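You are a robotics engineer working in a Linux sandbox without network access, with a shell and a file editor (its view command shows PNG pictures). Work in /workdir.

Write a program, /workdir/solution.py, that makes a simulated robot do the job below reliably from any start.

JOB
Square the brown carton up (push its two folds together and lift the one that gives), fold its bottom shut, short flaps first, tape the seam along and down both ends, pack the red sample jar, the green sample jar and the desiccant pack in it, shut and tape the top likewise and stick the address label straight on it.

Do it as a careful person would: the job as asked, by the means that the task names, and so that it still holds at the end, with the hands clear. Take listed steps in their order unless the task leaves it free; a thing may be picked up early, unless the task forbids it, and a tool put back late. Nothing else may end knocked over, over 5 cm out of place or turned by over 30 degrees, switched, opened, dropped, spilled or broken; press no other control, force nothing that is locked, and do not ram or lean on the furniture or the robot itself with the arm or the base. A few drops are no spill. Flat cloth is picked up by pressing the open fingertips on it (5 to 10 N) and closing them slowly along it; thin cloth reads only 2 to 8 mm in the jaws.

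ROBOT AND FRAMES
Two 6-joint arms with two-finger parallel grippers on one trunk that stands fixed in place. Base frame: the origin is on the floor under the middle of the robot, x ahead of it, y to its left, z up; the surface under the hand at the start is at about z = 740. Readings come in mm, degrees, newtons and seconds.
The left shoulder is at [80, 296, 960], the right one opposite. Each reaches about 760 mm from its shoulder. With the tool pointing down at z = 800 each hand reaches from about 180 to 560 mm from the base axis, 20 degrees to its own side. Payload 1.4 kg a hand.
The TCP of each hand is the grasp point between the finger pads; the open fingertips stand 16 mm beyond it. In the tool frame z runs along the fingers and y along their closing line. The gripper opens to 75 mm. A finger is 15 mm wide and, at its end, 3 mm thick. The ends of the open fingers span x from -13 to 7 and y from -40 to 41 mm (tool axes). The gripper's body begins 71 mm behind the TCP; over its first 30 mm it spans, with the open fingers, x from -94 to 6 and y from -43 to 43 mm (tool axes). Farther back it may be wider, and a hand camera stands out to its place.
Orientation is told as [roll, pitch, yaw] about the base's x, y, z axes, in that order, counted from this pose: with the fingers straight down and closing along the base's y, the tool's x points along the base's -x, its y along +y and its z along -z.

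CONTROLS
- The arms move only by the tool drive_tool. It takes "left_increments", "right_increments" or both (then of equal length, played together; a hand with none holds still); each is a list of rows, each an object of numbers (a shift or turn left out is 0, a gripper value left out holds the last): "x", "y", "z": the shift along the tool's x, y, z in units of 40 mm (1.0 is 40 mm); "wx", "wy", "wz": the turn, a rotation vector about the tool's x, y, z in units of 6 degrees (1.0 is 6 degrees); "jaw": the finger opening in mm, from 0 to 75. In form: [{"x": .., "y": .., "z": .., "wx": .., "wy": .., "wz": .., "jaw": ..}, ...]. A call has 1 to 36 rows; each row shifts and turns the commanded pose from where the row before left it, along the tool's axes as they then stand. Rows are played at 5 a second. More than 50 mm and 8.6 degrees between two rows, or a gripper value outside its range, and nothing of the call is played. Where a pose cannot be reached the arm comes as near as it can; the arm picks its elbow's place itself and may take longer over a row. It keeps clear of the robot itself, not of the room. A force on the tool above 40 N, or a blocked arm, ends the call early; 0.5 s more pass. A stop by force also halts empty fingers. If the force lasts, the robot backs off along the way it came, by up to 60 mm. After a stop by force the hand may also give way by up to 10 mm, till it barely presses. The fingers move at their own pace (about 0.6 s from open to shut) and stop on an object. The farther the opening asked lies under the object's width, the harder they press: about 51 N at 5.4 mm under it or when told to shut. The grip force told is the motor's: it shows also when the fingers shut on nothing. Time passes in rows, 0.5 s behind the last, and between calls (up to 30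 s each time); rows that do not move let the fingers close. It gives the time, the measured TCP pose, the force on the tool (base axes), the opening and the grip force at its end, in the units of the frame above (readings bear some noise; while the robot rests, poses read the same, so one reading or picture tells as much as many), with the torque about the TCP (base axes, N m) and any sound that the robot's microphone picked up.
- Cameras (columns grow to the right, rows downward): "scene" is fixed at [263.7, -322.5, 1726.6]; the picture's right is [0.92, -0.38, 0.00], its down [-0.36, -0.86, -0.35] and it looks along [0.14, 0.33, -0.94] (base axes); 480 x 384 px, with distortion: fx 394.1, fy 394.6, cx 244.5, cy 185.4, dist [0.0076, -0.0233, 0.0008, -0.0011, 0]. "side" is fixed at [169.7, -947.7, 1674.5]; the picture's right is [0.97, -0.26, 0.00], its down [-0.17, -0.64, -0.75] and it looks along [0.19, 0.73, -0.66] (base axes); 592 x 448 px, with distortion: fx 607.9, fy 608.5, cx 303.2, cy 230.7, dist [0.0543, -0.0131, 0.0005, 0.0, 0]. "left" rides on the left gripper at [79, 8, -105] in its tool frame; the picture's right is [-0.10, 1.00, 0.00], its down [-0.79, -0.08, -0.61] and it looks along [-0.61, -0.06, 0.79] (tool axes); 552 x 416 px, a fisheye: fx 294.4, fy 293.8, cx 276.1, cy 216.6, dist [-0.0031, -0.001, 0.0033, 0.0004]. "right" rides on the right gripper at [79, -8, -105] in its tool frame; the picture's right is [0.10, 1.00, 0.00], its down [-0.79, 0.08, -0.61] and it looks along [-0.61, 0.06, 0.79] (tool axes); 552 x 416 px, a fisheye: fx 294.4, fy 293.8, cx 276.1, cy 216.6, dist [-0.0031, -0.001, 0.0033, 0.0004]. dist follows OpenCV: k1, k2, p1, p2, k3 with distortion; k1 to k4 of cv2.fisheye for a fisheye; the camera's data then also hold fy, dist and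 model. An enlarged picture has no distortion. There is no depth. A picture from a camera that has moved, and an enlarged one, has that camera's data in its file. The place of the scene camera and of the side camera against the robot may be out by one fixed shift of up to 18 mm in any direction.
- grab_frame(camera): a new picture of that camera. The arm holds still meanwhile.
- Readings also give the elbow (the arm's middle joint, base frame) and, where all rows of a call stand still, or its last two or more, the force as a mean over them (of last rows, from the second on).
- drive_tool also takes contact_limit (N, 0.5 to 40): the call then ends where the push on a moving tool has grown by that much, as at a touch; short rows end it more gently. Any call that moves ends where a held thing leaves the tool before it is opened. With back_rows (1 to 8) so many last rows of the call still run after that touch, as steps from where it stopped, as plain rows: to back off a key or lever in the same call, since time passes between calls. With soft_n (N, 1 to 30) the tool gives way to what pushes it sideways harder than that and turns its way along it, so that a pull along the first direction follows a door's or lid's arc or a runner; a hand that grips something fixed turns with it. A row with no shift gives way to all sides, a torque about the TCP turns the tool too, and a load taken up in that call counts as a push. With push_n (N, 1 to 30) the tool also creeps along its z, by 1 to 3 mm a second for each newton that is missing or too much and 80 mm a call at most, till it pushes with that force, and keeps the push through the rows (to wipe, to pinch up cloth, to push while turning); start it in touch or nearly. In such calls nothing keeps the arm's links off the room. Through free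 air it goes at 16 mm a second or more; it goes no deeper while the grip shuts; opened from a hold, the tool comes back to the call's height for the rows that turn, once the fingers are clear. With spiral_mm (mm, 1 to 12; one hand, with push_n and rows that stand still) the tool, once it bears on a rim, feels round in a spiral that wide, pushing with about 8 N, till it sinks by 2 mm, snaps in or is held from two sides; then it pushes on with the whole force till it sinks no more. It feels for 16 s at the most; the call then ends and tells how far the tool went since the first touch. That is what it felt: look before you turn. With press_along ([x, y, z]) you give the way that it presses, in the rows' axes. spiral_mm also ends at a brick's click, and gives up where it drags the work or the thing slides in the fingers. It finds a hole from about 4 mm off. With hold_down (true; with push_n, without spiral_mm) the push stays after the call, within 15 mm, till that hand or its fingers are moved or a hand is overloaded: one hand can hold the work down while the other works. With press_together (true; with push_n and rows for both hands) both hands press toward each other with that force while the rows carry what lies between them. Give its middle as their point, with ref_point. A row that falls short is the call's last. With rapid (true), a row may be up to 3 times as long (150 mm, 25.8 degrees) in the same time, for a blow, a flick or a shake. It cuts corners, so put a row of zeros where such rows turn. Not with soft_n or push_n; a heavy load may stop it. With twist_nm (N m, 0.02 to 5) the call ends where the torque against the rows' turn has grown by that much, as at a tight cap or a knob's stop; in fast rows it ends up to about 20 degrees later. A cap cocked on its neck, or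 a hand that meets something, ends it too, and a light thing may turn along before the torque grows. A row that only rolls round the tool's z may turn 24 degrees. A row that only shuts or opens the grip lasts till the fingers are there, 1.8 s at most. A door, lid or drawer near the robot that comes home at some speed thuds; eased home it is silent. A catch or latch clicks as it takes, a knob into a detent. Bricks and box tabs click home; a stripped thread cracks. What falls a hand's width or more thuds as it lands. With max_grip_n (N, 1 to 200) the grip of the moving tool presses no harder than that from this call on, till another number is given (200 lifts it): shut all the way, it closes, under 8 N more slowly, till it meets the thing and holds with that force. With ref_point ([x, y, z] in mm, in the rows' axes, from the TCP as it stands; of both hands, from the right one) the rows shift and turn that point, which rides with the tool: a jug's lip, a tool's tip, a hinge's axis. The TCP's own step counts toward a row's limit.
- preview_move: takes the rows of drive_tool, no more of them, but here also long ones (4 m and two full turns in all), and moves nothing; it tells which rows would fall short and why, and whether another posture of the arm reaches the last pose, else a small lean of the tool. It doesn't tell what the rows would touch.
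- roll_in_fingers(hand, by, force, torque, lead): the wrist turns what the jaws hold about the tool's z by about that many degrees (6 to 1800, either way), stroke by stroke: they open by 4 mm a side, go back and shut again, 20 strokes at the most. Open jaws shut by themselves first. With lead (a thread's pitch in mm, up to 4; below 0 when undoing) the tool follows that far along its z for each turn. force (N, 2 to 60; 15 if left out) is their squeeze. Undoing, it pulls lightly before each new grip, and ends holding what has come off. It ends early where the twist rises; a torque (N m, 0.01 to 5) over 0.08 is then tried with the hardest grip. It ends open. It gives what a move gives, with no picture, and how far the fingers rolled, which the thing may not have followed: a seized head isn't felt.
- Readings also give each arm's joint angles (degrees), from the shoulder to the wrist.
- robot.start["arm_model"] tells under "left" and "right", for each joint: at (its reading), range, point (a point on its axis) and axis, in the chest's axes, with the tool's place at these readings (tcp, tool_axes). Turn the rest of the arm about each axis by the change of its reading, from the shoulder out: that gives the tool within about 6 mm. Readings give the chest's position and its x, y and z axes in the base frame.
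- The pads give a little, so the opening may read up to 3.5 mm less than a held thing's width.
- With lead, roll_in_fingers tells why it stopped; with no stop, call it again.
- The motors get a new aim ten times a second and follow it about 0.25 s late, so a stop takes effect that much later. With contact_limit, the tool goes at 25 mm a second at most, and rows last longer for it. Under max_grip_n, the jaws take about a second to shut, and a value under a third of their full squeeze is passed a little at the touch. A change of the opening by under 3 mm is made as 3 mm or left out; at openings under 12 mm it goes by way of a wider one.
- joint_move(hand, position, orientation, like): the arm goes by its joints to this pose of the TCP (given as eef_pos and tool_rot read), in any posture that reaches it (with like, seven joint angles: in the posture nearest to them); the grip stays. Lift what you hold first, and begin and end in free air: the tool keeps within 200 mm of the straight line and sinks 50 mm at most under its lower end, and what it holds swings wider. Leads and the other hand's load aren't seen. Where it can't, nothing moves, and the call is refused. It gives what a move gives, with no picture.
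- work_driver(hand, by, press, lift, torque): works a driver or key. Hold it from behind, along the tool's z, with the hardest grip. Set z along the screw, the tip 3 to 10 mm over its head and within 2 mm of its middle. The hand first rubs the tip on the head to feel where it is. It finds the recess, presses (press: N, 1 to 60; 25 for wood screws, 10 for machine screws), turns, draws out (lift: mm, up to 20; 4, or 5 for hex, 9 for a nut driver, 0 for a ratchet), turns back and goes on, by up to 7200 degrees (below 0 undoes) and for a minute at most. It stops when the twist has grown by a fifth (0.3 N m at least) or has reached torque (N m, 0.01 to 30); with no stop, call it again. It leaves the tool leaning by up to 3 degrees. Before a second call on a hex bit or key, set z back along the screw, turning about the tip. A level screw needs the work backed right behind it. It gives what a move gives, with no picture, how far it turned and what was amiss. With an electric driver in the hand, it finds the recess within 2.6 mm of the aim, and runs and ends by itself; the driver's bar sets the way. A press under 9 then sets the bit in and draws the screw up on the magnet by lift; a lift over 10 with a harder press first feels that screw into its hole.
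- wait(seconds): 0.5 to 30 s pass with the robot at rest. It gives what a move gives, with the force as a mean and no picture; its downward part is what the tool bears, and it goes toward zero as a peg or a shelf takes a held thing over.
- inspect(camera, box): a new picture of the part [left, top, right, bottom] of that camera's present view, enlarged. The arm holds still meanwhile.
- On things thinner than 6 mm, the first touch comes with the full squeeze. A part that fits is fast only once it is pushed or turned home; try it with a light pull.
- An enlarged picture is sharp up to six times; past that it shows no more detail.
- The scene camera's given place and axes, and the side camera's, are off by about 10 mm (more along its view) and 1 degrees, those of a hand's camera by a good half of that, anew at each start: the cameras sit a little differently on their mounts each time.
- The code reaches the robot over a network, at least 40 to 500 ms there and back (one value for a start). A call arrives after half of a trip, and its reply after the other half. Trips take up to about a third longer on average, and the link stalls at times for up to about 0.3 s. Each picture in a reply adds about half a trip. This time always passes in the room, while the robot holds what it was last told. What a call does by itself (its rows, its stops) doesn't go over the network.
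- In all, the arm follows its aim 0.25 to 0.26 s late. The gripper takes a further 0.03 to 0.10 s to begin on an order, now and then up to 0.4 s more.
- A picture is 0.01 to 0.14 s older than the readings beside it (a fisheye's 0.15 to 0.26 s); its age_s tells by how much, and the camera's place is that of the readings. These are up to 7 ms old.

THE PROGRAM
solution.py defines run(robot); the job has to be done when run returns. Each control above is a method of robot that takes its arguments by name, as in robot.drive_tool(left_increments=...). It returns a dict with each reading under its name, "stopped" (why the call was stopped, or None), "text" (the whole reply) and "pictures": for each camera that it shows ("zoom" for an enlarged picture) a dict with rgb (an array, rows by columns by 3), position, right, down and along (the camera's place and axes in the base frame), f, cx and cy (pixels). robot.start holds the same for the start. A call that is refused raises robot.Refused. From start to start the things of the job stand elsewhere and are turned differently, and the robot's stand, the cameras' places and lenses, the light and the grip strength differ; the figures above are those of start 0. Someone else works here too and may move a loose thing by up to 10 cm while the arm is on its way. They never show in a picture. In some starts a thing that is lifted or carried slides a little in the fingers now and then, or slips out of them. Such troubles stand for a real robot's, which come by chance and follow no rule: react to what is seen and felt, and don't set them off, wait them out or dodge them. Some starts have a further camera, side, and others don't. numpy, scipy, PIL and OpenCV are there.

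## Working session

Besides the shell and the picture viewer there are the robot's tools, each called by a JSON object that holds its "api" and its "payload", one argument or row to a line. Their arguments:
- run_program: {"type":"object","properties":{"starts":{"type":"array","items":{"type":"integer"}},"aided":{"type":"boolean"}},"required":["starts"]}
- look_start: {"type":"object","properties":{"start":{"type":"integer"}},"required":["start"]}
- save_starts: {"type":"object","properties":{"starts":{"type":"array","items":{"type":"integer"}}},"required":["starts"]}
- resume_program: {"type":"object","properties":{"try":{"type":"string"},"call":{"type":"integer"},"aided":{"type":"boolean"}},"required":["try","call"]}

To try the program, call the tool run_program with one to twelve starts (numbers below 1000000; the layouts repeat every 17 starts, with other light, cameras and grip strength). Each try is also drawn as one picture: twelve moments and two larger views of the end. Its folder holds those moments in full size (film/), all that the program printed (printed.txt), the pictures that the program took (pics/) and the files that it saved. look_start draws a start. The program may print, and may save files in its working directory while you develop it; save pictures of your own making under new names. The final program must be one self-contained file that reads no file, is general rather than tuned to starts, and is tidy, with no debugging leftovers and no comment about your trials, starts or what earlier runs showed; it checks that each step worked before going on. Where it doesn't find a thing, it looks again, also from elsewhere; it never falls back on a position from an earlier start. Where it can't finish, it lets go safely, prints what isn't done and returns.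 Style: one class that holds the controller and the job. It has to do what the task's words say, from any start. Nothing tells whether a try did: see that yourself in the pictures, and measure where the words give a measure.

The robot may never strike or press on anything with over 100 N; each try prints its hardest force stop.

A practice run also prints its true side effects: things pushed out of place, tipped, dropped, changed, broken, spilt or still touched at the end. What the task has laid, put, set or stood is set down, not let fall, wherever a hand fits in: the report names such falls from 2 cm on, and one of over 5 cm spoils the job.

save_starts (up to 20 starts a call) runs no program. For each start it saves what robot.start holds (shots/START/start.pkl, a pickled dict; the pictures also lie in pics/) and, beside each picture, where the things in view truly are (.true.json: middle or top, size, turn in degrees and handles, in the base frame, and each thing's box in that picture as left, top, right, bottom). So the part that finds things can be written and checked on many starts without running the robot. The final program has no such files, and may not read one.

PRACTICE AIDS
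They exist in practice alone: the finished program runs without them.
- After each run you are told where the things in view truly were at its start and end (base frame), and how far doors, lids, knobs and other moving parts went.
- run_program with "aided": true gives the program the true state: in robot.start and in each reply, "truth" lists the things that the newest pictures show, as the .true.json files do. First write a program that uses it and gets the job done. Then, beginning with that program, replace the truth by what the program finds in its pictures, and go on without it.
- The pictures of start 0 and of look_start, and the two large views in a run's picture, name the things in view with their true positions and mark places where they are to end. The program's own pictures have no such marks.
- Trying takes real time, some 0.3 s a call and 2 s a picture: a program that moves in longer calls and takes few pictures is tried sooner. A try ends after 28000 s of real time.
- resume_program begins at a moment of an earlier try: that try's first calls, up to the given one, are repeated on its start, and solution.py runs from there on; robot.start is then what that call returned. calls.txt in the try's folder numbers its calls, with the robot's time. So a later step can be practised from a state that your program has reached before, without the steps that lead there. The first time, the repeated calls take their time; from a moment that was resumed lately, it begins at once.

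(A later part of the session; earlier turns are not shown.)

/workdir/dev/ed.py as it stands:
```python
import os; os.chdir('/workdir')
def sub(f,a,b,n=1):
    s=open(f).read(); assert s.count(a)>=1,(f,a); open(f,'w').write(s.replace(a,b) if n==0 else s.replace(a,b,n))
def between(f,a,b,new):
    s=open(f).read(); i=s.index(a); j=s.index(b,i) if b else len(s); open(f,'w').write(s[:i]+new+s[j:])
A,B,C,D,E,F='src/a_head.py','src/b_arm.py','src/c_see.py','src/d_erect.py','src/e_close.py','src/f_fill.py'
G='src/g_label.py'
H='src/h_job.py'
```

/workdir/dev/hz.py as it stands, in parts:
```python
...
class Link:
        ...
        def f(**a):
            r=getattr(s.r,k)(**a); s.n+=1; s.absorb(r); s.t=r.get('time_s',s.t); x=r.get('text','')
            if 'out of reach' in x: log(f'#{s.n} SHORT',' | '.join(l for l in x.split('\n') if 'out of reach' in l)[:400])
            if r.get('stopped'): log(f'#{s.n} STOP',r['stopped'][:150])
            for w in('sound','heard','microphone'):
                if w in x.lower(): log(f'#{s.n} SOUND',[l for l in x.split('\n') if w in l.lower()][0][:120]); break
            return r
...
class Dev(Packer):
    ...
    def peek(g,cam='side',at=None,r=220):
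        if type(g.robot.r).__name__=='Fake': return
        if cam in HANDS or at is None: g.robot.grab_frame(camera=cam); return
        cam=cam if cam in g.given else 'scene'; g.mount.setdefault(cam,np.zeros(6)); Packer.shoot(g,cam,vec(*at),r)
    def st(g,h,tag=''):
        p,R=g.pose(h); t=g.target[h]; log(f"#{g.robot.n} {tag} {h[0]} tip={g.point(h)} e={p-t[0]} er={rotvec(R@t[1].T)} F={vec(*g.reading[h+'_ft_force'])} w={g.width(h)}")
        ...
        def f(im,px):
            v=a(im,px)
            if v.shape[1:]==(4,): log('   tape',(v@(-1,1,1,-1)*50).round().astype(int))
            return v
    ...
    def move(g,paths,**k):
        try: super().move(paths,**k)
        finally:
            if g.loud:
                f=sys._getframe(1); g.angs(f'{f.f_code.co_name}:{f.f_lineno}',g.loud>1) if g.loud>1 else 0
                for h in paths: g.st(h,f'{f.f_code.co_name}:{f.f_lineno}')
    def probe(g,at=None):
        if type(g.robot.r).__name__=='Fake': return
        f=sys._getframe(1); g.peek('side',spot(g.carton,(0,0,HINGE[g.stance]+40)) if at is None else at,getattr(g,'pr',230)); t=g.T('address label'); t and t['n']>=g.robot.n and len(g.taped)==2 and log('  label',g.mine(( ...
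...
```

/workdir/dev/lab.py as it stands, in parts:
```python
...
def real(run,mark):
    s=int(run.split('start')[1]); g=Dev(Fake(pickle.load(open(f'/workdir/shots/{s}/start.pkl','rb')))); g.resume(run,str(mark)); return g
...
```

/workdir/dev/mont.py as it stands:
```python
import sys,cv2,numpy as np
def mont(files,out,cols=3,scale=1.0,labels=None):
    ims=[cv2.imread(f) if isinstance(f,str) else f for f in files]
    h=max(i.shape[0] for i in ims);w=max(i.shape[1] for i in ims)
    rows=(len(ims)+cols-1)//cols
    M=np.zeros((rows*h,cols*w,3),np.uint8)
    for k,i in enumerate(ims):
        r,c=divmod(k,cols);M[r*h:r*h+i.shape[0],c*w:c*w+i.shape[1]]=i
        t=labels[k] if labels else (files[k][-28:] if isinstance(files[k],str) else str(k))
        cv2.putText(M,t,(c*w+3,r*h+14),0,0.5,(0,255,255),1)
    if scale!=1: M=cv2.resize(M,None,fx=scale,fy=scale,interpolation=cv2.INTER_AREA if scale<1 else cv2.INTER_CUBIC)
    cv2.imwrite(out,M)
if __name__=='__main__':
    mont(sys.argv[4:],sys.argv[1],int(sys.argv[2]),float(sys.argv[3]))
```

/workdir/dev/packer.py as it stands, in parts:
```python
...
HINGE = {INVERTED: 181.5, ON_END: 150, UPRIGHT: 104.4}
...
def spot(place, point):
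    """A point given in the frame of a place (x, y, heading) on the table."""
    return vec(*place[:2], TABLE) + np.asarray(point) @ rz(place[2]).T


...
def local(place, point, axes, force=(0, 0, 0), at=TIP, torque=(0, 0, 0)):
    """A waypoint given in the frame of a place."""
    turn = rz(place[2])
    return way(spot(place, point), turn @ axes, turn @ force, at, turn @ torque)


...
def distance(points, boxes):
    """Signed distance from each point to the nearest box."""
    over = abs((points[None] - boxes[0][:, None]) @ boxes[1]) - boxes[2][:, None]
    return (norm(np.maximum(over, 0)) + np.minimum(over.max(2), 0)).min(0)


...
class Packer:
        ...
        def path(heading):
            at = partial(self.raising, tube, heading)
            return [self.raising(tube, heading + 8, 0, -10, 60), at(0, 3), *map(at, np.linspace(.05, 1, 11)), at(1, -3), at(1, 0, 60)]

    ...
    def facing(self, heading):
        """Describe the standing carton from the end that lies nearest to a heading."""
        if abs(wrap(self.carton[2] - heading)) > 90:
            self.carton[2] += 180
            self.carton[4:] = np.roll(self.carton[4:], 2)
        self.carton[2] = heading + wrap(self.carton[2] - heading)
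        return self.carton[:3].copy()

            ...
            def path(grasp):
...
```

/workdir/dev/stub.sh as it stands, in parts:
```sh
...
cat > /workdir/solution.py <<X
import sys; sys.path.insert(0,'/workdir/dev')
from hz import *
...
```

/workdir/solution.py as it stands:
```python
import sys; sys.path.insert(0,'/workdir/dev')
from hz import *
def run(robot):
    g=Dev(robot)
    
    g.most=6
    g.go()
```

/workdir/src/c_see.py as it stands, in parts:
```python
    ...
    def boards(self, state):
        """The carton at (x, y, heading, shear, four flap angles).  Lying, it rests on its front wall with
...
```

```bash
cd /workdir; for s in 18 19; do echo == $s; awk '/^#1[0-9][0-9]/' runs/093_start$s/log.txt | cut -c1-200 | head -64; done
```

```text
== 18
#102 lock_tube:1176 l tip=[434.7  18.  749.4] e=[ 2.7 -1.1  5.4] er=[-0.3 -0.3 -0.2] F=[ 0.8  1.  -0.2] w=0.0
#102 lock_tube:1176 r tip=[ 435.7 -347.3  834.6] e=[-0.6  0.4  3.7] er=[ 0.1 -1.  -0. ] F=[-4.3  1.6  1.3] w=74.8
#103 lock_tube:1177 l tip=[427.2   5.  742.5] e=[-4.7  1.9 -1.4] er=[-0.   1.1 -0.2] F=[-3.7  4.6  3.1] w=0.0
#103 lock_tube:1177 r tip=[ 430.3 -305.   830. ] e=[-5.1 10.2 -1.2] er=[ 2.4  1.6 -0.3] F=[ 4.  -2.8 -1.7] w=74.8
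#104 lock_tube:1178 l tip=[421.3  -3.8 741.9] e=[-10.3  -6.7  -2. ] er=[-0.5  1.6 -1.6] F=[-2.6  1.6  4.2] w=0.0
#104 lock_tube:1178 r tip=[ 434.  -216.4  909.6] e=[-0.8 -4.3  8.7] er=[ 0.9 -0.6 -0.3] F=[ 1.6 -7.2  4.7] w=75.1
#105 lock_tube:1180 l tip=[422.   -2.9 742.1] e=[-9.6 -5.8 -1.7] er=[-0.6  1.6 -1.6] F=[-2.2  1.9  3.7] w=0.0
#105 lock_tube:1180 r tip=[ 435.3 -217.7  890.8] e=[ 0.5 -5.3  5.2] er=[-0.1 -1.1  0.1] F=[-0.5 -5.9  4.7] w=75.1
#106 lock_tube:1180 l tip=[422.   -2.9 742.1] e=[-9.6 -5.8 -1.7] er=[-0.6  1.6 -1.6] F=[-0.5  1.   3.5] w=0.0
#106 lock_tube:1180 r tip=[ 434.7 -212.3  888.2] e=[ 0.  -6.   2.3] er=[-0.8 -0.8  0.4] F=[ 1.2 -5.5 24.9] w=75.1
#107 lock_tube:1189 l tip=[434.5  31.6 810.2] e=[ 2.6 -2.6 -3.8] er=[-0.2 -0.2  0.3] F=[ 3.  -1.8 -2.3] w=0.0
#109 lock_tube:1191 l tip=[424.1 -70.3 786.9] e=[4.2 5.2 4.8] er=[ 0.2 -0.5  0.9] F=[-4.2  2.4  0.7] w=0.0
#110 lock_tube:1193 l tip=[337.2  12.7 779.3] e=[ 0.2 -2.4 -2.6] er=[0.3 0.1 0.1] F=[-0.7 -0.8 -1.4] w=0.0
#111 lock_tube:1194 r tip=[ 428.9 -258.8  953.6] e=[-0.4  1.8 -4.1] er=[-0.5  0.7 -0. ] F=[ 6.2 -1.3  1.1] w=74.8
#116 seen [ 465 -121   -1   86    0   55    0    1] | lbf=50 rw=86 [ 463.1 -120.3  -91.8] z=824 tilt=0
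#116 t=248 -> stand_up
#128 seen [ 442 -197   89   97    1   53   -4    1] | fbf=-4 lbf=50 rw=84 [ 438.9 -195.9  -91.8] z=871 tilt=90
#128 t=270 -> fold_short
#140 seen [ 447 -197   88   92   -2   82    0   85] | lbf=92 rbf=94 rw=88 [ 445.4 -195.9  -92.8] z=871 tilt=90
#140 t=299 -> fold_far
#158 seen [ 530 -123  -39   76   88   48   -6  108] | lbf=76 [ 555.3 -172.1 -127.8] z=852 tilt=0?
#158 t=333 -> fold_near
#158 TROUBLE no free way for the left hand fold_near:1343 bring:1269 approach:556 transit:508 require:51
#159 snap lbf=76 [ 555.3 -172.1 -127.8] z=852 tilt=0?
#159  l tip=[ 387.1  308.4 1024.3] e=[ 3.5 -2.  -3.1] er=[-0.4  0.1 -0.2] F=[ 0.8  0.2 -0.4] w=29.6
#159  r tip=[ 266.4 -238.3 1213.5] e=[ 1.6 -0.3 -0.5] er=[-0.6  0.3 -0.6] F=[0.8 1.2 0.4] w=75.0
#167 seen [ 530 -123  141   76   -6  108   88   49] | lbf=76 [ 555.3 -172.1 -127.8] z=852 tilt=0?
#167 t=358 -> fold_near
#169 TROUBLE the carton has been moved fold_near:1343 bring:1269 approach:557 glance:845
#170 snap lbf=76 rbf=73 rw=88 [ 551.1  -99.6 -127.8] z=824 tilt=0
#170  l tip=[492.2 -99.8 963.7] e=[2.9 0.5 7.7] er=[-0.7 -0.5  0.1] F=[-0.2  0.4  1.4] w=59.7
#170  r tip=[ 265.1 -238.4 1214.8] e=[ 0.2 -0.4  0.6] er=[-0.6 -0.4 -0.4] F=[ 0.5  1.7 -1.3] w=75.0
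#178 seen [ 530 -123  141   76   -6  110   88   49] | lbf=76 [ 551.1  -99.6 -127.8] z=824 tilt=0?
#178 t=380 -> fold_near
#180 TROUBLE the carton has been moved fold_near:1343 bring:1269 approach:557 glance:845
#181 snap lbf=76 rbf=73 rw=88 [ 551.1  -99.6 -127.8] z=824 tilt=0
#181  l tip=[490.9 -99.6 963.9] e=[1.8 0.7 7.8] er=[-0.4 -1.1 -0.1] F=[-0.8  0.5  1.5] w=59.7
#181  r tip=[ 265.3 -238.3 1214.1] e=[ 0.3 -0.  -0.6] er=[0.1 0.2 0. ] F=[-1.3 -0.4 -0.8] w=75.0
#189 seen [ 530 -124  141   77   -7  110   88   51] | lbf=76 [ 551.1  -99.6 -127.8] z=824 tilt=0?
#189 t=406 -> fold_near
#191 TROUBLE the carton has been moved fold_near:1343 bring:1269 approach:557 glance:845
#192 snap lbf=76 rbf=73 rw=88 [ 551.1  -99.6 -127.8] z=824 tilt=0
#192  l tip=[ 487.5 -103.   967.6] e=[-0.9 -2.3 12. ] er=[-0.8 -1.4 -0.6] F=[-0.4  0.1  2.3] w=59.7
#192  r tip=[ 264.8 -238.1 1214.4] e=[-0.4  0.3  0.2] er=[-0.1 -0.1 -0. ] F=[-0.4 -0.6 -0.1] w=75.0
== 19
#111 seen [ 481 -216  -11   39    6    0   -1    5] | [ 480.6 -215.8 -100.5] z=794 tilt=0?
#111 t=230 -> lock_tube
#116 lock_tube:1176 l tip=[497.5 -20.5 751.4] e=[ 0.3 -0.5  7.3] er=[-0.2 -0.5 -0.2] F=[ 0.6 -0.3  1.3] w=0.0
#116 lock_tube:1176 r tip=[ 431.4 -370.8  844.2] e=[0.5 1.2 1.4] er=[-0.  -0.6 -0.2] F=[-3.8  1.7 -0.1] w=74.9
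#117 lock_tube:1177 l tip=[486.7 -33.9 743.1] e=[-7.2  1.8 -0.7] er=[ 0.3  1.  -0.6] F=[-4.   6.9  3.9] w=0.0
#117 lock_tube:1177 r tip=[ 436.  -331.   842.3] e=[-0.6  9.1 -0.7] er=[ 2.3  0.6 -0.1] F=[ 5.6 -4.3 -1.6] w=74.9
#118 lock_tube:1178 l tip=[481.7 -39.5 742.9] e=[-12.   -3.7  -1. ] er=[-0.3  1.8 -1. ] F=[-2.3  3.8  4.6] w=0.0
#118 lock_tube:1178 r tip=[ 450.2 -263.8  907.6] e=[ -4.1 -16.1   7.1] er=[-1.1  0.1 -0.6] F=[ -0.7 -10.6   4.9] w=75.2
#119 lock_tube:1180 l tip=[483.4 -36.  742.9] e=[-10.3  -0.3  -0.9] er=[-0.2  2.1 -0.6] F=[0.6 2.9 4.3] w=0.0
#119 lock_tube:1180 r tip=[ 454.3 -262.8  903.9] e=[ -0.3 -15.3  18.2] er=[-0.2 -1.3 -0.8] F=[ -3.2 -10.7   9.4] w=75.2
#120 lock_tube:1180 l tip=[488.5 -29.5 742.8] e=[-5.4  6.  -0.9] er=[0.1 2.  0.5] F=[1.8 3.7 5.6] w=0.0
#120 lock_tube:1180 r tip=[ 457.3 -263.3  884.3] e=[ -0.9 -34.   -1.1] er=[-2.1 -1.3 -1. ] F=[ -3.1 -15.4  25.4] w=75.2
#121 lock_tube:1180 l tip=[494.4 -22.6 743.1] e=[ 0.2 12.7 -0.6] er=[0.8 1.6 1.8] F=[1.1 7.2 7. ] w=0.0
#121 lock_tube:1180 r tip=[ 459.1 -254.1  884.8] e=[ -2.6 -43.2   2.5] er=[-2.3 -1.  -1.5] F=[ -3.8 -19.4  25.7] w=75.2
#122 lock_tube:1180 l tip=[500.4 -14.7 742.8] e=[ 5.9 20.2 -0.8] er=[1.9 1.1 3. ] F=[1.  8.5 6.7] w=0.0
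#122 lock_tube:1180 r tip=[ 461.8 -245.   881.6] e=[ -3.3 -52.1   5.6] er=[-2.5 -0.3 -2.1] F=[ -3.8 -23.6  29.8] w=75.6
#122 TROUBLE the tube does not get square lock_tube:1186 require:51
#123 snap rw=77 [ 504.6 -156.1 -101.5] z=822 tilt=0
#123  l tip=[500.4 -14.7 742.8] e=[ 5.9 20.2 -0.8] er=[1.9 1.1 3. ] F=[1.  8.5 6.7] w=0.0
#123  r tip=[ 461.8 -245.   881.6] e=[ -3.3 -52.1   5.6] er=[-2.5 -0.3 -2.1] F=[ -3.8 -23.6  29.8] w=75.6
#124 STOP stopped in row 9 (right hand): the held thing left the tool; the commanded pose is now the measured one
#124 TROUBLE stopped in row 9 (right hand): the held thing left the tool; the commanded pose is now the measured one recover:1809 play:364 drive:348
#125 snap rw=74 [ 504.6 -158.1 -101.5] z=822 tilt=1
#125  l tip=[500.9 -13.6 743.2] e=[0. 0. 0.] er=[0. 0. 0.] F=[0.3 1.7 0.6] w=0.0
#125  r tip=[ 463.  -249.6  882.3] e=[0. 0. 0.] er=[0. 0. 0.] F=[ 0.  -1.4  0.9] w=74.9
#135 seen [ 483 -148  -18   39    5    0   -1    4] | [ 482.5 -147.8 -108.5] z=794 tilt=0?
#135 t=274 -> lock_tube
#140 lock_tube:1176 l tip=[529.   44.3 752.2] e=[3.6 0.4 8.2] er=[-0.2 -0.5 -0.3] F=[-0.9  0.9  1.7] w=0.0
#140 lock_tube:1176 r tip=[ 413.3 -299.2  842.5] e=[ 0.1 -2.7  0. ] er=[-0.  -0.5 -0.2] F=[-3.4  1.2  0.3] w=74.9
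#141 lock_tube:1177 l tip=[518.4  30.  744.1] e=[-1.7  1.2  0.2] er=[-0.1  0.6 -0.4] F=[3.5 3.5 4.3] w=0.0
#141 lock_tube:1177 r tip=[ 425.7 -259.1  845.1] e=[2.6 6.6 2.4] er=[ 1.7 -0.4  0.2] F=[ 4.6 -3.3 -0.5] w=74.9
#142 lock_tube:1178 l tip=[518.1  30.  743.9] e=[-2.   1.2 -0.1] er=[-0.2  0.8 -0.1] F=[-0.8  3.7  3.9] w=0.0
#142 lock_tube:1178 r tip=[ 452.2 -168.3  905.8] e=[-0.6  7.   4.8] er=[ 2.4 -0.4  0.7] F=[-2.5 -1.3 -1.7] w=74.9
#143 lock_tube:1180 l tip=[517.9  30.1 743.4] e=[-2.2  1.3 -0.6] er=[-0.1  0.9  0.1] F=[4.5 2.1 4.4] w=0.0
#143 lock_tube:1180 r tip=[ 452.4 -174.2  886.8] e=[-0.4  1.7  1.1] er=[-0.2 -0.2  0.3] F=[ 2.3 -1.9  5.1] w=74.9
#144 lock_tube:1180 l tip=[518.3  30.  743.5] e=[-1.8  1.2 -0.5] er=[-0.1  0.8  0.1] F=[2.9 1.7 3.7] w=0.0
#144 lock_tube:1180 r tip=[ 452.9 -172.3  889.1] e=[-1.7 -2.   3.1] er=[ 0.1 -0.1  0.5] F=[-3.  -1.8 24.6] w=75.2
#145 lock_tube:1180 l tip=[518.3  30.  743.5] e=[-1.8  1.2 -0.5] er=[-0.1  0.8  0.1] F=[1.9 2.2 4.2] w=0.0
#145 lock_tube:1180 r tip=[ 453.1 -171.1  889.5] e=[-2.7 -4.5  3.4] er=[ 0.  -0.1  0.4] F=[-1.5 -4.3 25.6] w=75.2
#146 lock_tube:1189 l tip=[528.3  64.8 801.4] e=[ -3.5   0.3 -12.4] er=[0.7 1.3 0. ] F=[ 0.2 -1.8 -1.9] w=0.0
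#146 TROUBLE the left hand cannot reach [441.  91. 789.] lock_tube:1190 transit:504
#147 snap rw=88 [ 500.1  -94.1 -108.5] z=824 tilt=0
#147  l tip=[528.3  64.8 801.4] e=[ -3.5   0.3 -12.4] er=[0.7 1.3 0. ] F=[ 0.2 -1.8 -1.9] w=0.0
#147  r tip=[ 453.1 -171.1  889.5] e=[-2.7 -4.5  3.4] er=[ 0.  -0.1  0.4] F=[-2.3 -5.8 24.5] w=75.2
#157 seen [ 477 -142   68   90    5    0   -1    4] | [ 491.7 -104.2 -111.5] z=792 tilt=0?
#157 TROUBLE the carton is not seen as expected locate:837 measure:828 require:51
#158 snap [ 491.7 -104.2 -111.5] z=792 tilt=0?
#158  l tip=[ 381.8  311.3 1026.7] e=[ 2.2  1.7 -1.3] er=[0.7 0.3 0. ] F=[1.4 0.6 1.2] w=0.0
#158  r tip=[ 272.4 -246.4 1211.2] e=[-0.2 -1.5  0.1] er=[-0.6  0.1 -0.3] F=[-1.7 -3.2  2.2] w=74.9
#166 seen [ 477 -142   68   90    5    0   -1    4] | [ 491.7 -104.2 -111.5] z=792 tilt=0?
#166 TROUBLE the carton is not seen as expected locate:837 measure:828 require:51
#167 snap [ 491.7 -104.2 -111.5] z=792 tilt=0?
#167  l tip=[ 381.5  310.6 1027.1] e=[ 1.8  1.  -0.9] er=[ 0.5  0.2 -0. ] F=[1.9 1.7 1.1] w=0.0
#167  r tip=[ 273.6 -246.2 1211.2] e=[ 0.9 -1.3  0. ] er=[-0.1 -0.1 -0.5] F=[ 1.2 -0.7 -0.1] w=74.9
#173 seen [ 477 -142   68   90    5    0   -1    4] | [ 491.7 -104.2 -111.5] z=792 tilt=0?
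#173 TROUBLE the carton is not seen as expected locate:837 measure:828 require:51
#174 snap [ 491.7 -104.2 -111.5] z=792 tilt=0?
#174  l tip=[ 381.   310.6 1026.4] e=[-0.4  0.1 -0.7] er=[0.1 0.1 0. ] F=[-0.7  0.   0. ] w=0.0
#174  r tip=[ 273.3 -245.9 1210.9] e=[-0.2  0.1 -0.2] er=[-0.  0.  0.] F=[ 0.3 -0.1  0. ] w=74.9
#180 seen [ 477 -142   68   90    5    0   -1    4] | [ 491.7 -104.2 -111.5] z=792 tilt=0?
#180 TROUBLE the carton is not seen as expected locate:837 measure:828 require:51
#181 snap [ 491.7 -104.2 -111.5] z=792 tilt=0?
#181  l tip=[ 381.4  310.8 1026.6] e=[0.3 0.2 0.1] er=[ 0.  -0.1  0. ] F=[0.7 0.4 0.6] w=0.0
#181  r tip=[ 273.3 -245.9 1211. ] e=[0. 0. 0.] er=[0. 0. 0.] F=[ 0.2  0.  -0.1] w=74.9
```

```bash
cd /workdir; ls runs/093_start18/ | head -80 | tr '\n' ' '; ls runs/093_start18/film; ls runs/093_start18/pics | tr '\n' ' ' | cut -c1-3000; sed -n '139,160p' runs/093_start18/calls.txt | cut -c1-200
```

```text
at_116.pkl at_128.pkl at_140.pkl at_158.pkl at_167.pkl at_178.pkl at_189.pkl at_200.pkl at_211.pkl at_218.pkl at_45.pkl at_81.pkl at_97.pkl at_end.pkl at_trouble158.pkl at_trouble169.pkl at_trouble180.pkl at_trouble191.pkl at_trouble202.pkl at_trouble211.pkl at_trouble220.pkl calls.txt film film.png log.txt pics printed.txt prior_116.pkl prior_128.pkl prior_140.pkl prior_158.pkl prior_167.pkl prior_178.pkl prior_189.pkl prior_200.pkl prior_211.pkl prior_218.pkl prior_45.pkl prior_81.pkl prior_97.pkl shot_100.pkl shot_101.pkl shot_11.pkl shot_114.pkl shot_115.pkl shot_116.pkl shot_118.pkl shot_126.pkl shot_127.pkl shot_128.pkl shot_13.pkl shot_131.pkl shot_132.pkl shot_138.pkl shot_139.pkl shot_140.pkl shot_143.pkl shot_144.pkl shot_15.pkl shot_156.pkl shot_157.pkl shot_158.pkl shot_165.pkl shot_166.pkl shot_167.pkl shot_169.pkl shot_17.pkl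 shot_176.pkl shot_177.pkl shot_178.pkl shot_180.pkl shot_187.pkl shot_188.pkl shot_189.pkl shot_19.pkl shot_191.pkl shot_198.pkl shot_199.pkl shot_200.pkl shot_202.pkl 00_0s.png
01_20s.png
02_50s.png
03_70s.png
04_99s.png
05_125s.png
06_159s.png
07_208s.png
08_262s.png
09_312s.png
10_393s.png
11_510s.png
000_left.json 000_left.png 000_right.json 000_right.png 000_scene.json 000_scene.png 000_side.json 000_side.png 006_scene.json 006_scene.png 009_left.json 009_left.png 011_left.json 011_left.png 014_left.json 014_left.png 016_left.json 016_left.png 019_left.json 019_left.png 021_left.json 021_left.png 024_left.json 024_left.png 026_left.json 026_left.png 029_right.json 029_right.png 031_right.json 031_right.png 034_right.json 034_right.png 036_right.json 036_right.png 039_right.json 039_right.png 041_right.json 041_right.png 044_right.json 044_right.png 046_right.json 046_right.png 047_zoom.json 047_zoom.png 048_zoom.json 048_zoom.png 051_right.json 051_right.png 054_zoom.json 054_zoom.png 055_left.json 055_left.png 056_right.json 056_right.png 059_right.json 059_right.png 063_left.json 063_left.png 077_left.json 077_left.png 079_left.json 079_left.png 094_left.json 094_left.png 095_right.json 095_right.png 101_zoom.json 101_zoom.png 102_left.json 102_left.png 103_right.json 103_right.png 107_left.json 107_left.png 108_right.json 108_right.png 120_zoom.json 120_zoom.png 121_left.json 121_left.png 122_right.json 122_right.png 126_left.json 126_left.png 127_right.json 127_right.png 143_zoom.json 143_zoom.png 144_left.json 144_left.png 145_right.json 145_right.png 147_left.json 147_left.png 156_zoom.json 156_zoom.png 157_left.json 157_left.png 158_right.json 158_right.png 162_left.json 162_left.png 163_right.json 163_right.png 170_zoom.json 170_zoom.png 171_left.json 171_left.png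 172_right.json 172_right.png 175_left.json 175_left.png 176_right.json 176_right.png 190_zoom.json 190_zoom.png 191_left.json 191_left.png 192_right.json 192_right.png 193_zoom.json 193_zoom.png 200_zoom.json 200_zoom.png 201_left.json 201_left.png 202_right.json 202_right.png 204_left.json 204_left.png 205_zoom.json 205_zoom.png 212_zoom.json 212_zoom.png 213_left.json 213_left.png 214_right.json 214_right.png 217_left.json 217_left.png 218_zoom.json 218_zoom.png 224_zoom.json 224_zoom.png 225_left.json 225_left.png 226_right.json 226_right.png 229_left.json 229_left.png 230_zoom.json 230_zoom.png 236_zoom.json 236_zoom.png 237_left.json 237_left.png 238_right.json 238_right.png 241_left.json 241_left.png 242_zoom.json 242_zoom.png 248_zoom.json 248_zoom.png 249_left.json 249_left.png 250_right.json 250_right.png 251_zoom.json 251_zoom.png 256_zoom.json 256_zoom.png 257_left.json 257_left.png 258_right.json 258_right.png 260_left.json 260_left.png 261_zoom.json 261_zoom.png 
139 298.9 s grab_frame
140 299.0 s grab_frame
141 303.2 s drive_tool
142 306.6 s drive_tool
143 306.7 s grab_frame
144 306.8 s grab_frame
145 310.0 s drive_tool
146 311.5 s drive_tool
147 312.9 s drive_tool
148 316.6 s drive_tool
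149 319.5 s drive_tool
150 322.9 s drive_tool
151 325.0 s drive_tool
152 327.2 s drive_tool
153 328.4 s drive_tool
154 329.5 s drive_tool
155 332.9 s drive_tool
156 332.9 s inspect
157 333.0 s grab_frame
158 333.1 s grab_frame
159 353.2 s inspect
160 354.2 s drive_tool
```

View /workdir/runs/093_start18/film.png

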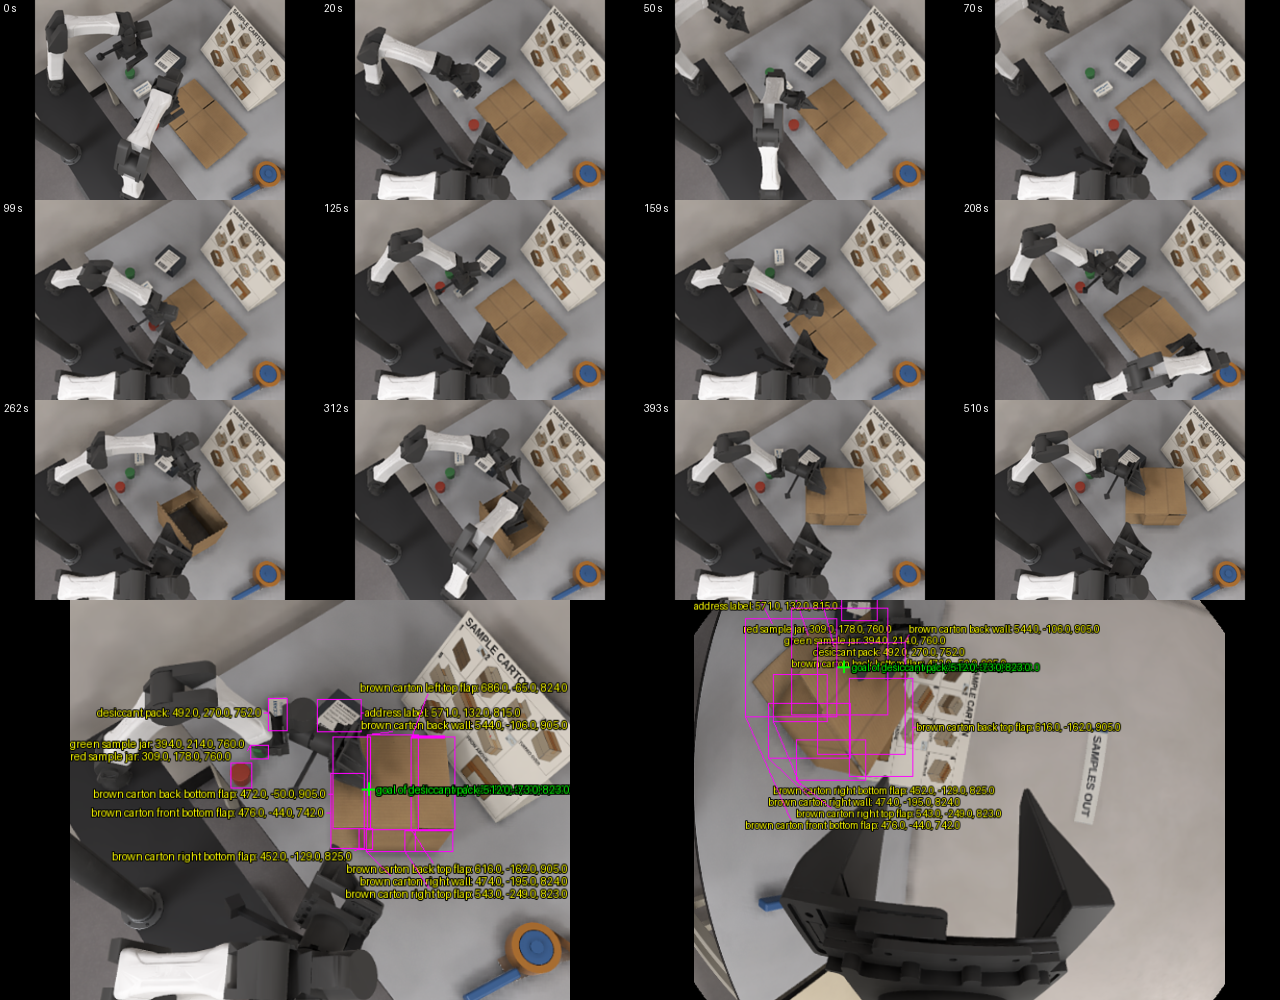

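```bash
cd /workdir; cat dev/stub.sh; python3 - <<'E'
import sys; sys.path.insert(0,'/workdir/dev')
from ed import *
sub('/workdir/dev/hz.py',"                for h in paths: g.st(h,f'{f.f_code.co_name}:{f.f_lineno}')\n","                for h in paths: g.st(h,f'{f.f_code.co_name}:{f.f_lineno}')\n                if g.loud>2: g.peek('side',spot(g.carton,(0,0,HINGE.get(g.stance,60))),getattr(g,'pr',230))\n")
E
bash dev/stub.sh 093_start18 140 "g.most=0; g.loud=3; g.until=lambda g,n: n=='fold_near'"; cat solution.py
```

```text
#!/bin/bash
# stub.sh RUN MARK ['python statements before go']
cat > /workdir/solution.py <<X
import sys; sys.path.insert(0,'/workdir/dev')
from hz import *
def run(robot):
    g=Dev(robot)
    $( [ "$1" != - ] && echo "g.resume('$1','$2')" )
    $3
    g.go()
X
cd /workdir; bash dev/build.sh
import sys; sys.path.insert(0,'/workdir/dev')
from hz import *
def run(robot):
    g=Dev(robot)
    g.resume('093_start18','140')
    g.most=0; g.loud=3; g.until=lambda g,n: n=='fold_near'
    g.go()
```

{"api": "resume_program", "payload": {
  "try": "093_start18",
  "call": 140,
  "aided": true
}}

```text
start 18: the program ran to its end; ended at 334 s after 35 calls; force stops 0; side effects: none; picture: runs/094_start18/film.png
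truly, at the start (base frame, mm): brown carton middle [518.0, -119.0, 742.0], turned -89.0 degrees; red sample jar middle [323.0, -84.0, 760.0], turned 158.0 degrees; brown carton inside top [473.0, -120.0, 823.0], turned -89.0 degrees; green sample jar middle [394.0, 214.0, 760.0], turned -178.0 degrees; desiccant pack middle [395.0, 102.0, 752.0], turned -1.0 degrees; address label middle [571.0, 132.0, 815.0], turned -79.0 degrees; brown carton left bottom flap middle [430.0, -85.0, 748.0], turned to 0.0 degrees (shut 90.0, open 0.0); brown carton front bottom flap middle [426.0, -120.0, 742.0], turned to 0.0 degrees (shut 90.0, open 0.0); label feeder middle [597.0, 137.0, 777.0], turned -79.0 degrees; brown carton back bottom flap middle [428.0, -280.0, 751.0], turned to 0.0 degrees (shut 90.0, open 0.0); brown carton left wall middle [517.0, -84.0, 748.0], turned to 2.0 degrees (shut 90.0, open 0.0); brown carton right bottom flap middle [432.0, -315.0, 745.0], turned to -0.0 degrees (shut 90.0, open 0.0); brown carton back wall middle [519.0, -279.0, 751.0], turned to 178.0 degrees (shut 90.0, open 0.0); brown carton right wall middle [520.0, -314.0, 745.0], turned to 2.0 degrees (shut 90.0, open 0.0); brown carton left top flap middle [605.0, -83.0, 748.0], turned to 0.0 degrees (shut 90.0, open 0.0); brown carton front top flap middle [609.0, -118.0, 742.0], turned to 0.0 degrees (shut 90.0, open 0.0)
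truly, at the end (base frame, mm): brown carton middle [368.0, -198.0, 871.0], turned -94.0 degrees; red sample jar middle [309.0, 178.0, 760.0], turned 158.0 degrees; brown carton inside top [450.0, -203.0, 916.0], turned -94.0 degrees; green sample jar middle [394.0, 214.0, 760.0], turned -178.0 degrees; desiccant pack middle [492.0, 270.0, 752.0], turned 57.0 degrees; address label middle [571.0, 132.0, 815.0], turned -79.0 degrees; brown carton front bottom flap middle [367.0, -198.0, 963.0], turned to -1.3 degrees (shut 90.0, open 0.0); brown carton right bottom flap middle [446.0, -283.0, 919.0], turned to 89.2 degrees (shut 90.0, open 0.0); brown carton back bottom flap middle [506.0, -214.0, 954.0], turned to 38.5 degrees (shut 90.0, open 0.0); brown carton left bottom flap middle [453.0, -131.0, 920.0], turned to 87.6 degrees (shut 90.0, open 0.0); label feeder middle [597.0, 137.0, 777.0], turned -79.0 degrees; brown carton right wall middle [441.0, -323.0, 871.0], turned to 87.6 degrees (shut 90.0, open 0.0); brown carton left wall middle [458.0, -90.0, 871.0], turned to 87.6 degrees (shut 90.0, open 0.0); brown carton back wall middle [531.0, -216.0, 871.0], turned to 92.4 degrees (shut 90.0, open 0.0)
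truly, parts that move: brown carton left bottom flap turns from 90 (shut) to 0 (open) degrees: 0 at the start, 0 to 139.2 on the way, 87.6 at the end; brown carton front bottom flap turns from 90 (shut) to 0 (open) degrees: 0 at the start, -3.6 to 0.1 on the way, -1.3 at the end; brown carton back bottom flap turns from 90 (shut) to 0 (open) degrees: 0 at the start, -2.1 to 77 on the way, 38.5 at the end; brown carton left wall turns from 90 (shut) to 0 (open) degrees: 2 at the start, 2 to 97.8 on the way, 87.6 at the end; brown carton right bottom flap turns from 90 (shut) to 0 (open) degrees: -0 at the start, -0 to 137.7 on the way, 89.2 at the end; brown carton back wall turns from 90 (shut) to 0 (open) degrees: 178 at the start, 82.2 to 178 on the way, 92.4 at the end; brown carton right wall turns from 90 (shut) to 0 (open) degrees: 2 at the start, 2 to 97.8 on the way, 87.6 at the end; brown carton left top flap turns from 90 (shut) to 0 (open) degrees: 0 at the start, 0 to 0 on the way, 0 at the end
```

```bash
cd /workdir; cut -c1-180 runs/094_start18/log.txt; ls runs/094_start18/pics/*zoom.png; python3 dev/mont.py /tmp/m.png 4 0.6 $(ls runs/094_start18/pics/*zoom.png | tail -n +2 | head -8)
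```

```text
#143 seen [ 447 -196   88   92   -2   82    0   85] | lbf=92 rbf=94 rw=88 [ 445.4 -195.9  -92.8] z=871 tilt=90
#143 t=0 -> fold_far
#149 fold_far:1331 lbf=109 rbf=112 rw=88 [ 444.9 -195.4  -91.8] z=871 tilt=90
#149 fold_far:1331 r tip=[ 391.5 -195.   890.2] e=[-0.6 -0.3 -3.3] er=[-0.6  0.2 -0.3] F=[-2.  -1.3  1.4] w=74.9
#152 roll_flap:1312 lbf=109 rbf=112 rw=88 [ 444.9 -195.4  -91.8] z=871 tilt=90
#152 roll_flap:1312 l tip=[ 533.1 -113.7  979.6] e=[-0.1  2.9  3. ] er=[-0.  -0.  -0.1] F=[-1.2  1.4  0.2] w=49.9
#156 roll_flap:1314 bbf=35 lbf=108 rbf=113 rw=88 [ 449.9 -195.4  -92.8] z=871 tilt=90
#156 roll_flap:1314 l tip=[ 499.5 -114.2  971.2] e=[0.2 1.1 3.4] er=[-0.6  0.3 -1.4] F=[ 2.5 -0.5  6. ] w=2.7
#159 fold_far:1333 bbf=46 ftf=10 lbf=86 rbf=87 rw=89 [ 471.4 -205.8  -92.8] z=885 tilt=82
#159 fold_far:1333 l tip=[ 499.2 -114.8  975.4] e=[10.1  0.1 16.7] er=[-1.7 -3.2  1.3] F=[ 0.5 -0.4  5.5] w=2.7
#159 fold_far:1333 r tip=[ 411.1 -194.3 1018.8] e=[-2.6  1.  -7.4] er=[-0.1  1.5  0.3] F=[-0.1  0.2 -2.7] w=75.0
#163 overbend:1318 bbf=77 ftf=4 lbf=89 rbf=89 rw=89 [ 458.4 -196.4  -93.8] z=871 tilt=90
#163 overbend:1318 l tip=[ 483.6 -111.2  933.8] e=[ 6.7  3.3 -1.6] er=[0.5 0.7 1.2] F=[ 2.2 -0.1  5.5] w=2.6
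#166 overbend:1319 bbf=43 lbf=88 rbf=89 rw=88 [ 455.9 -201.9  -93.8] z=874 tilt=90
#166 overbend:1319 l tip=[ 500.5 -117.   963.6] e=[ 4.5 -1.8 -1.2] er=[ 0.  -1.7  0.6] F=[1.5 0.2 1.3] w=2.6
#170 fold_far:1339 bbf=38 lbf=88 rbf=89 [ 455.4 -202.9  -93.8] z=871 tilt=90
#170 fold_far:1339 l tip=[501.6 -59.6 976.2] e=[ 3.6 -2.3 -3.8] er=[-0.4  0.1  0.4] F=[ 4.3 -2.4 -2.4] w=29.6
#175 seen [ 457 -204   86   92   42   82   -1   88] | bbf=38 lbf=88 rbf=89 rw=88 [ 455.4 -202.9  -93.8] z=871 tilt=90
#175 t=334 -> fold_near
halted
== end call 175 t=334.0
runs/094_start18/pics/174_zoom.png
runs/094_start18/pics/184_zoom.png
runs/094_start18/pics/187_zoom.png
runs/094_start18/pics/191_zoom.png
runs/094_start18/pics/194_zoom.png
runs/094_start18/pics/198_zoom.png
runs/094_start18/pics/201_zoom.png
runs/094_start18/pics/205_zoom.png
runs/094_start18/pics/207_zoom.png
```

View /tmp/m.png

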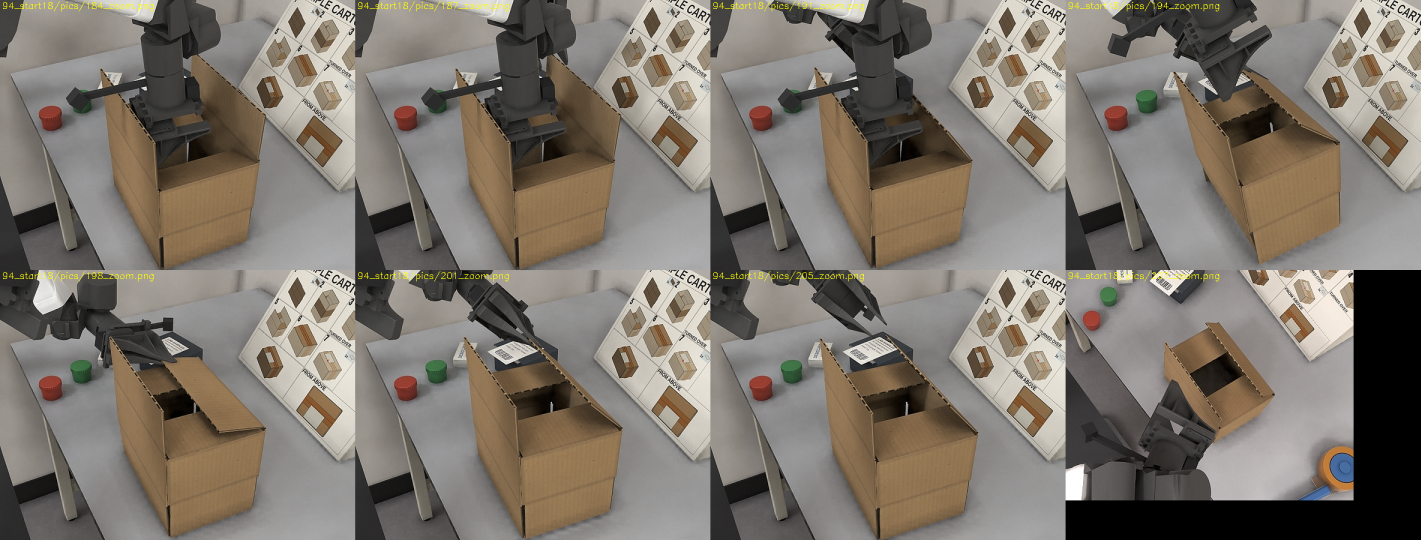

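```bash
cd /workdir; cat > /tmp/a.py <<'E'
import sys,os; sys.path.insert(0,"/workdir/dev")
from lab import *
def dense(opening=75):
    pts=[]
    for z in np.arange(16,-62,-3.):
        heel=np.interp(-z,[-16,8,27,38,45],[-8,-33,-57,-79,-100]); half=opening/2+np.interp(-z,[-16,4,25,60],[3,7,25,25])
        pts+=[(x,y,z) for x in np.linspace(heel,2,8) for y in (half,-half,opening/2,-opening/2)]
    pts+=[(x,y,z) for x in np.linspace(-94,6,6) for y in np.linspace(-48,48,5) for z in np.arange(-71,-102,-5)]
    return np.array(pts)
Dn=dense()
g=real('093_start18','140'); place=g.facing(90); print(place)
def wedge(height, pitch, y, force=0,hd=-99): return local(place, (0, y, HINGE[g.stance] + height), aim(hd, pitch), -force * EZ)
def cl(w,ang):
    c=g.carton.copy(); c[3]=90; c[4:]=(ang,110,0,110); B=g.boards(c); P=w[0]+Dn@w[1].T
    return [round(distance(P,tuple(b[[k]] for b in B)).min()) for k in (2,8)]
def run(K,hd=-99):
    K=np.array(K,float); out=[]
    for a,b in zip(K,K[1:]):
        for f in (0,.33,.67):
            x=a+(b-a)*f; out.append(cl(wedge(*x[:3],hd=hd),x[3]))
    print(np.array(out).T)
run([(-28,4,55,35),(10,6,55,37),(55,10,50,42),(110,20,35,50)])
run([(-28,4,55,35),(10,7,54,37),(55,14,44,42),(105,26,33,50)])
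run([(-28,4,55,35),(10,7,54,37),(55,14,44,42),(105,26,33,50)],-90)
run([(-28,4,55,30),(10,7,56,30),(55,14,48,33),(105,26,33,45)])
run([(-28,4,55,30),(10,7,56,30),(55,14,48,33),(105,26,33,45)],-90)
E
python3 /tmp/a.py; grep -n "def boards" -A14 src/c_see.py
```

```text
178:    def boards(self, state):
179-        """The carton at (x, y, heading, shear, four flap angles).  Lying, it rests on its front wall with
180-        its top toward the heading, and the flaps are the bottom's; standing, the seam runs along the
181-        heading, and the flaps are the upper ones."""
182-        x, y, heading, shear, *flaps = (*state, 2, 0, 0, 0, 0) if len(state) == 3 else state
183-        if self.stance == LYING:
184-            centre, axes = vec(x, y, TABLE + CARD + 80 * cs(shear)[1]), rz(heading) @ np.c_[EY, EZ, EX]
185-            return panels(centre, axes, shear, (flaps, [0] * 4))
186-        if self.stance == ON_END:
187-            return panels(vec(x, y, TABLE + 118.4), rz(heading) @ ry(90), shear, ([0] * 4, [90] * 4))
188-        under = [90 * (self.stance == UPRIGHT)] * 4
189-        return panels(vec(x, y, TABLE + HINGE[self.stance] - 50.5), rz(heading), shear, (under, flaps))
190-
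191-    def cover(self, cameras, state):
192-        solids = [('card', points) for points in corners(self.boards(state))]Traceback (most recent call last):
  File "/tmp/a.py", line 11, in <module>
    g=real('093_start18','140'); place=g.facing(90); print(place)
  File "/workdir/dev/lab.py", line 10, in real
    s=int(run.split('start')[1]); g=Dev(Fake(pickle.load(open(f'/workdir/shots/{s}/start.pkl','rb')))); g.resume(run,str(mark)); return g
                                                         ~~~~^^^^^^^^^^^^^^^^^^^^^^^^^^^^^^^^^^^^^^
FileNotFoundError: [Errno 2] No such file or directory: '/workdir/shots/18/start.pkl'
```

```bash
cd /workdir; python3 - <<'E'
import cv2,numpy as np
a=[cv2.imread(f'runs/094_start18/pics/{n}_zoom.png') for n in (191,194)]
print(a[0].shape)
cv2.imwrite('/tmp/m.png',np.hstack([cv2.resize(x,None,fx=1.25,fy=1.25) for x in a]))
E
```

```text
(450, 592, 3)
```

View /tmp/m.png

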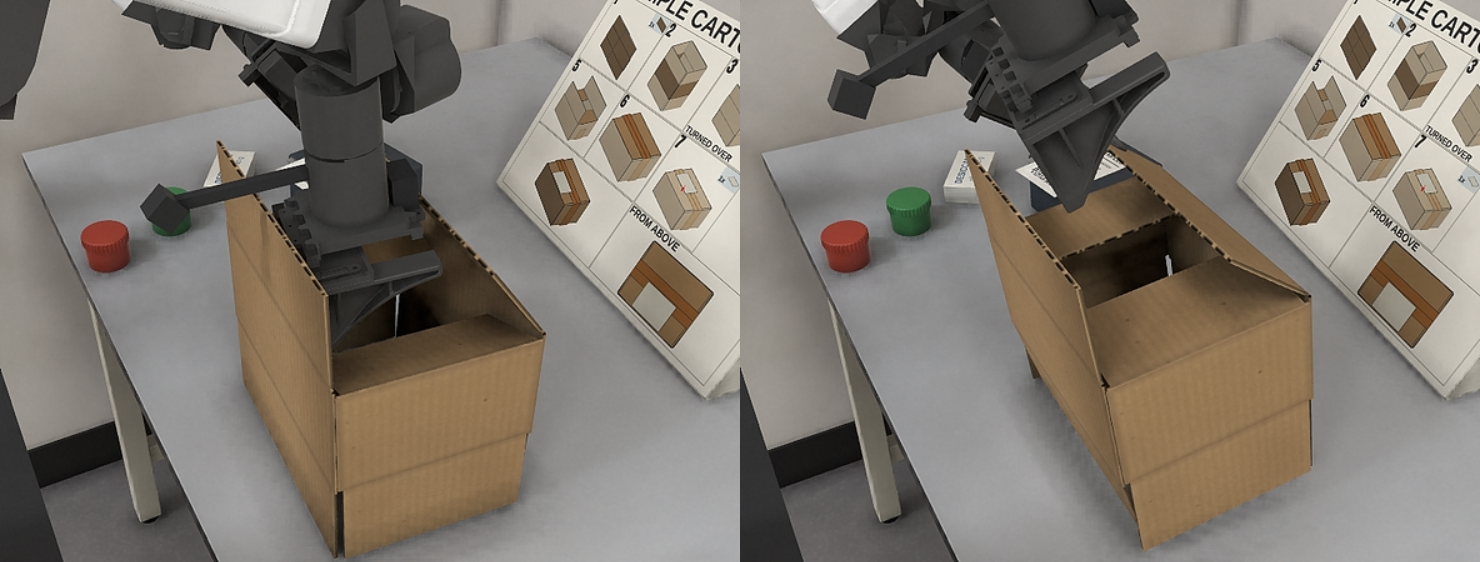

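```bash
cd /workdir; sed -i "s#/workdir/shots/{s}/start.pkl','rb')))); g.resume#/workdir/shots/{s%17}/start.pkl','rb')))); g.resume#" dev/lab.py; python3 /tmp/a.py
```

```text
[ 447.2 -196.6   88. ]
[[-1 -1  1 10 24 38 48 58 63]
 [ 1  1  3  3  5  7 12 21 31]]
[[-1 -1  0 11 26 38 47 54 59]
 [ 1  1  3  3  6 10 16 24 32]]
[[ 4 -2  2 15 31 45 53 60 64]
 [ 9  8  8 12 15 19 24 30 38]]
[[ 3 -1  0 11 27 42 53 60 62]
 [ 1  0  2  1  3  6 12 21 31]]
[[11  5  6 15 31 47 60 66 68]
 [ 9  7  7 10 12 16 20 28 37]]
```

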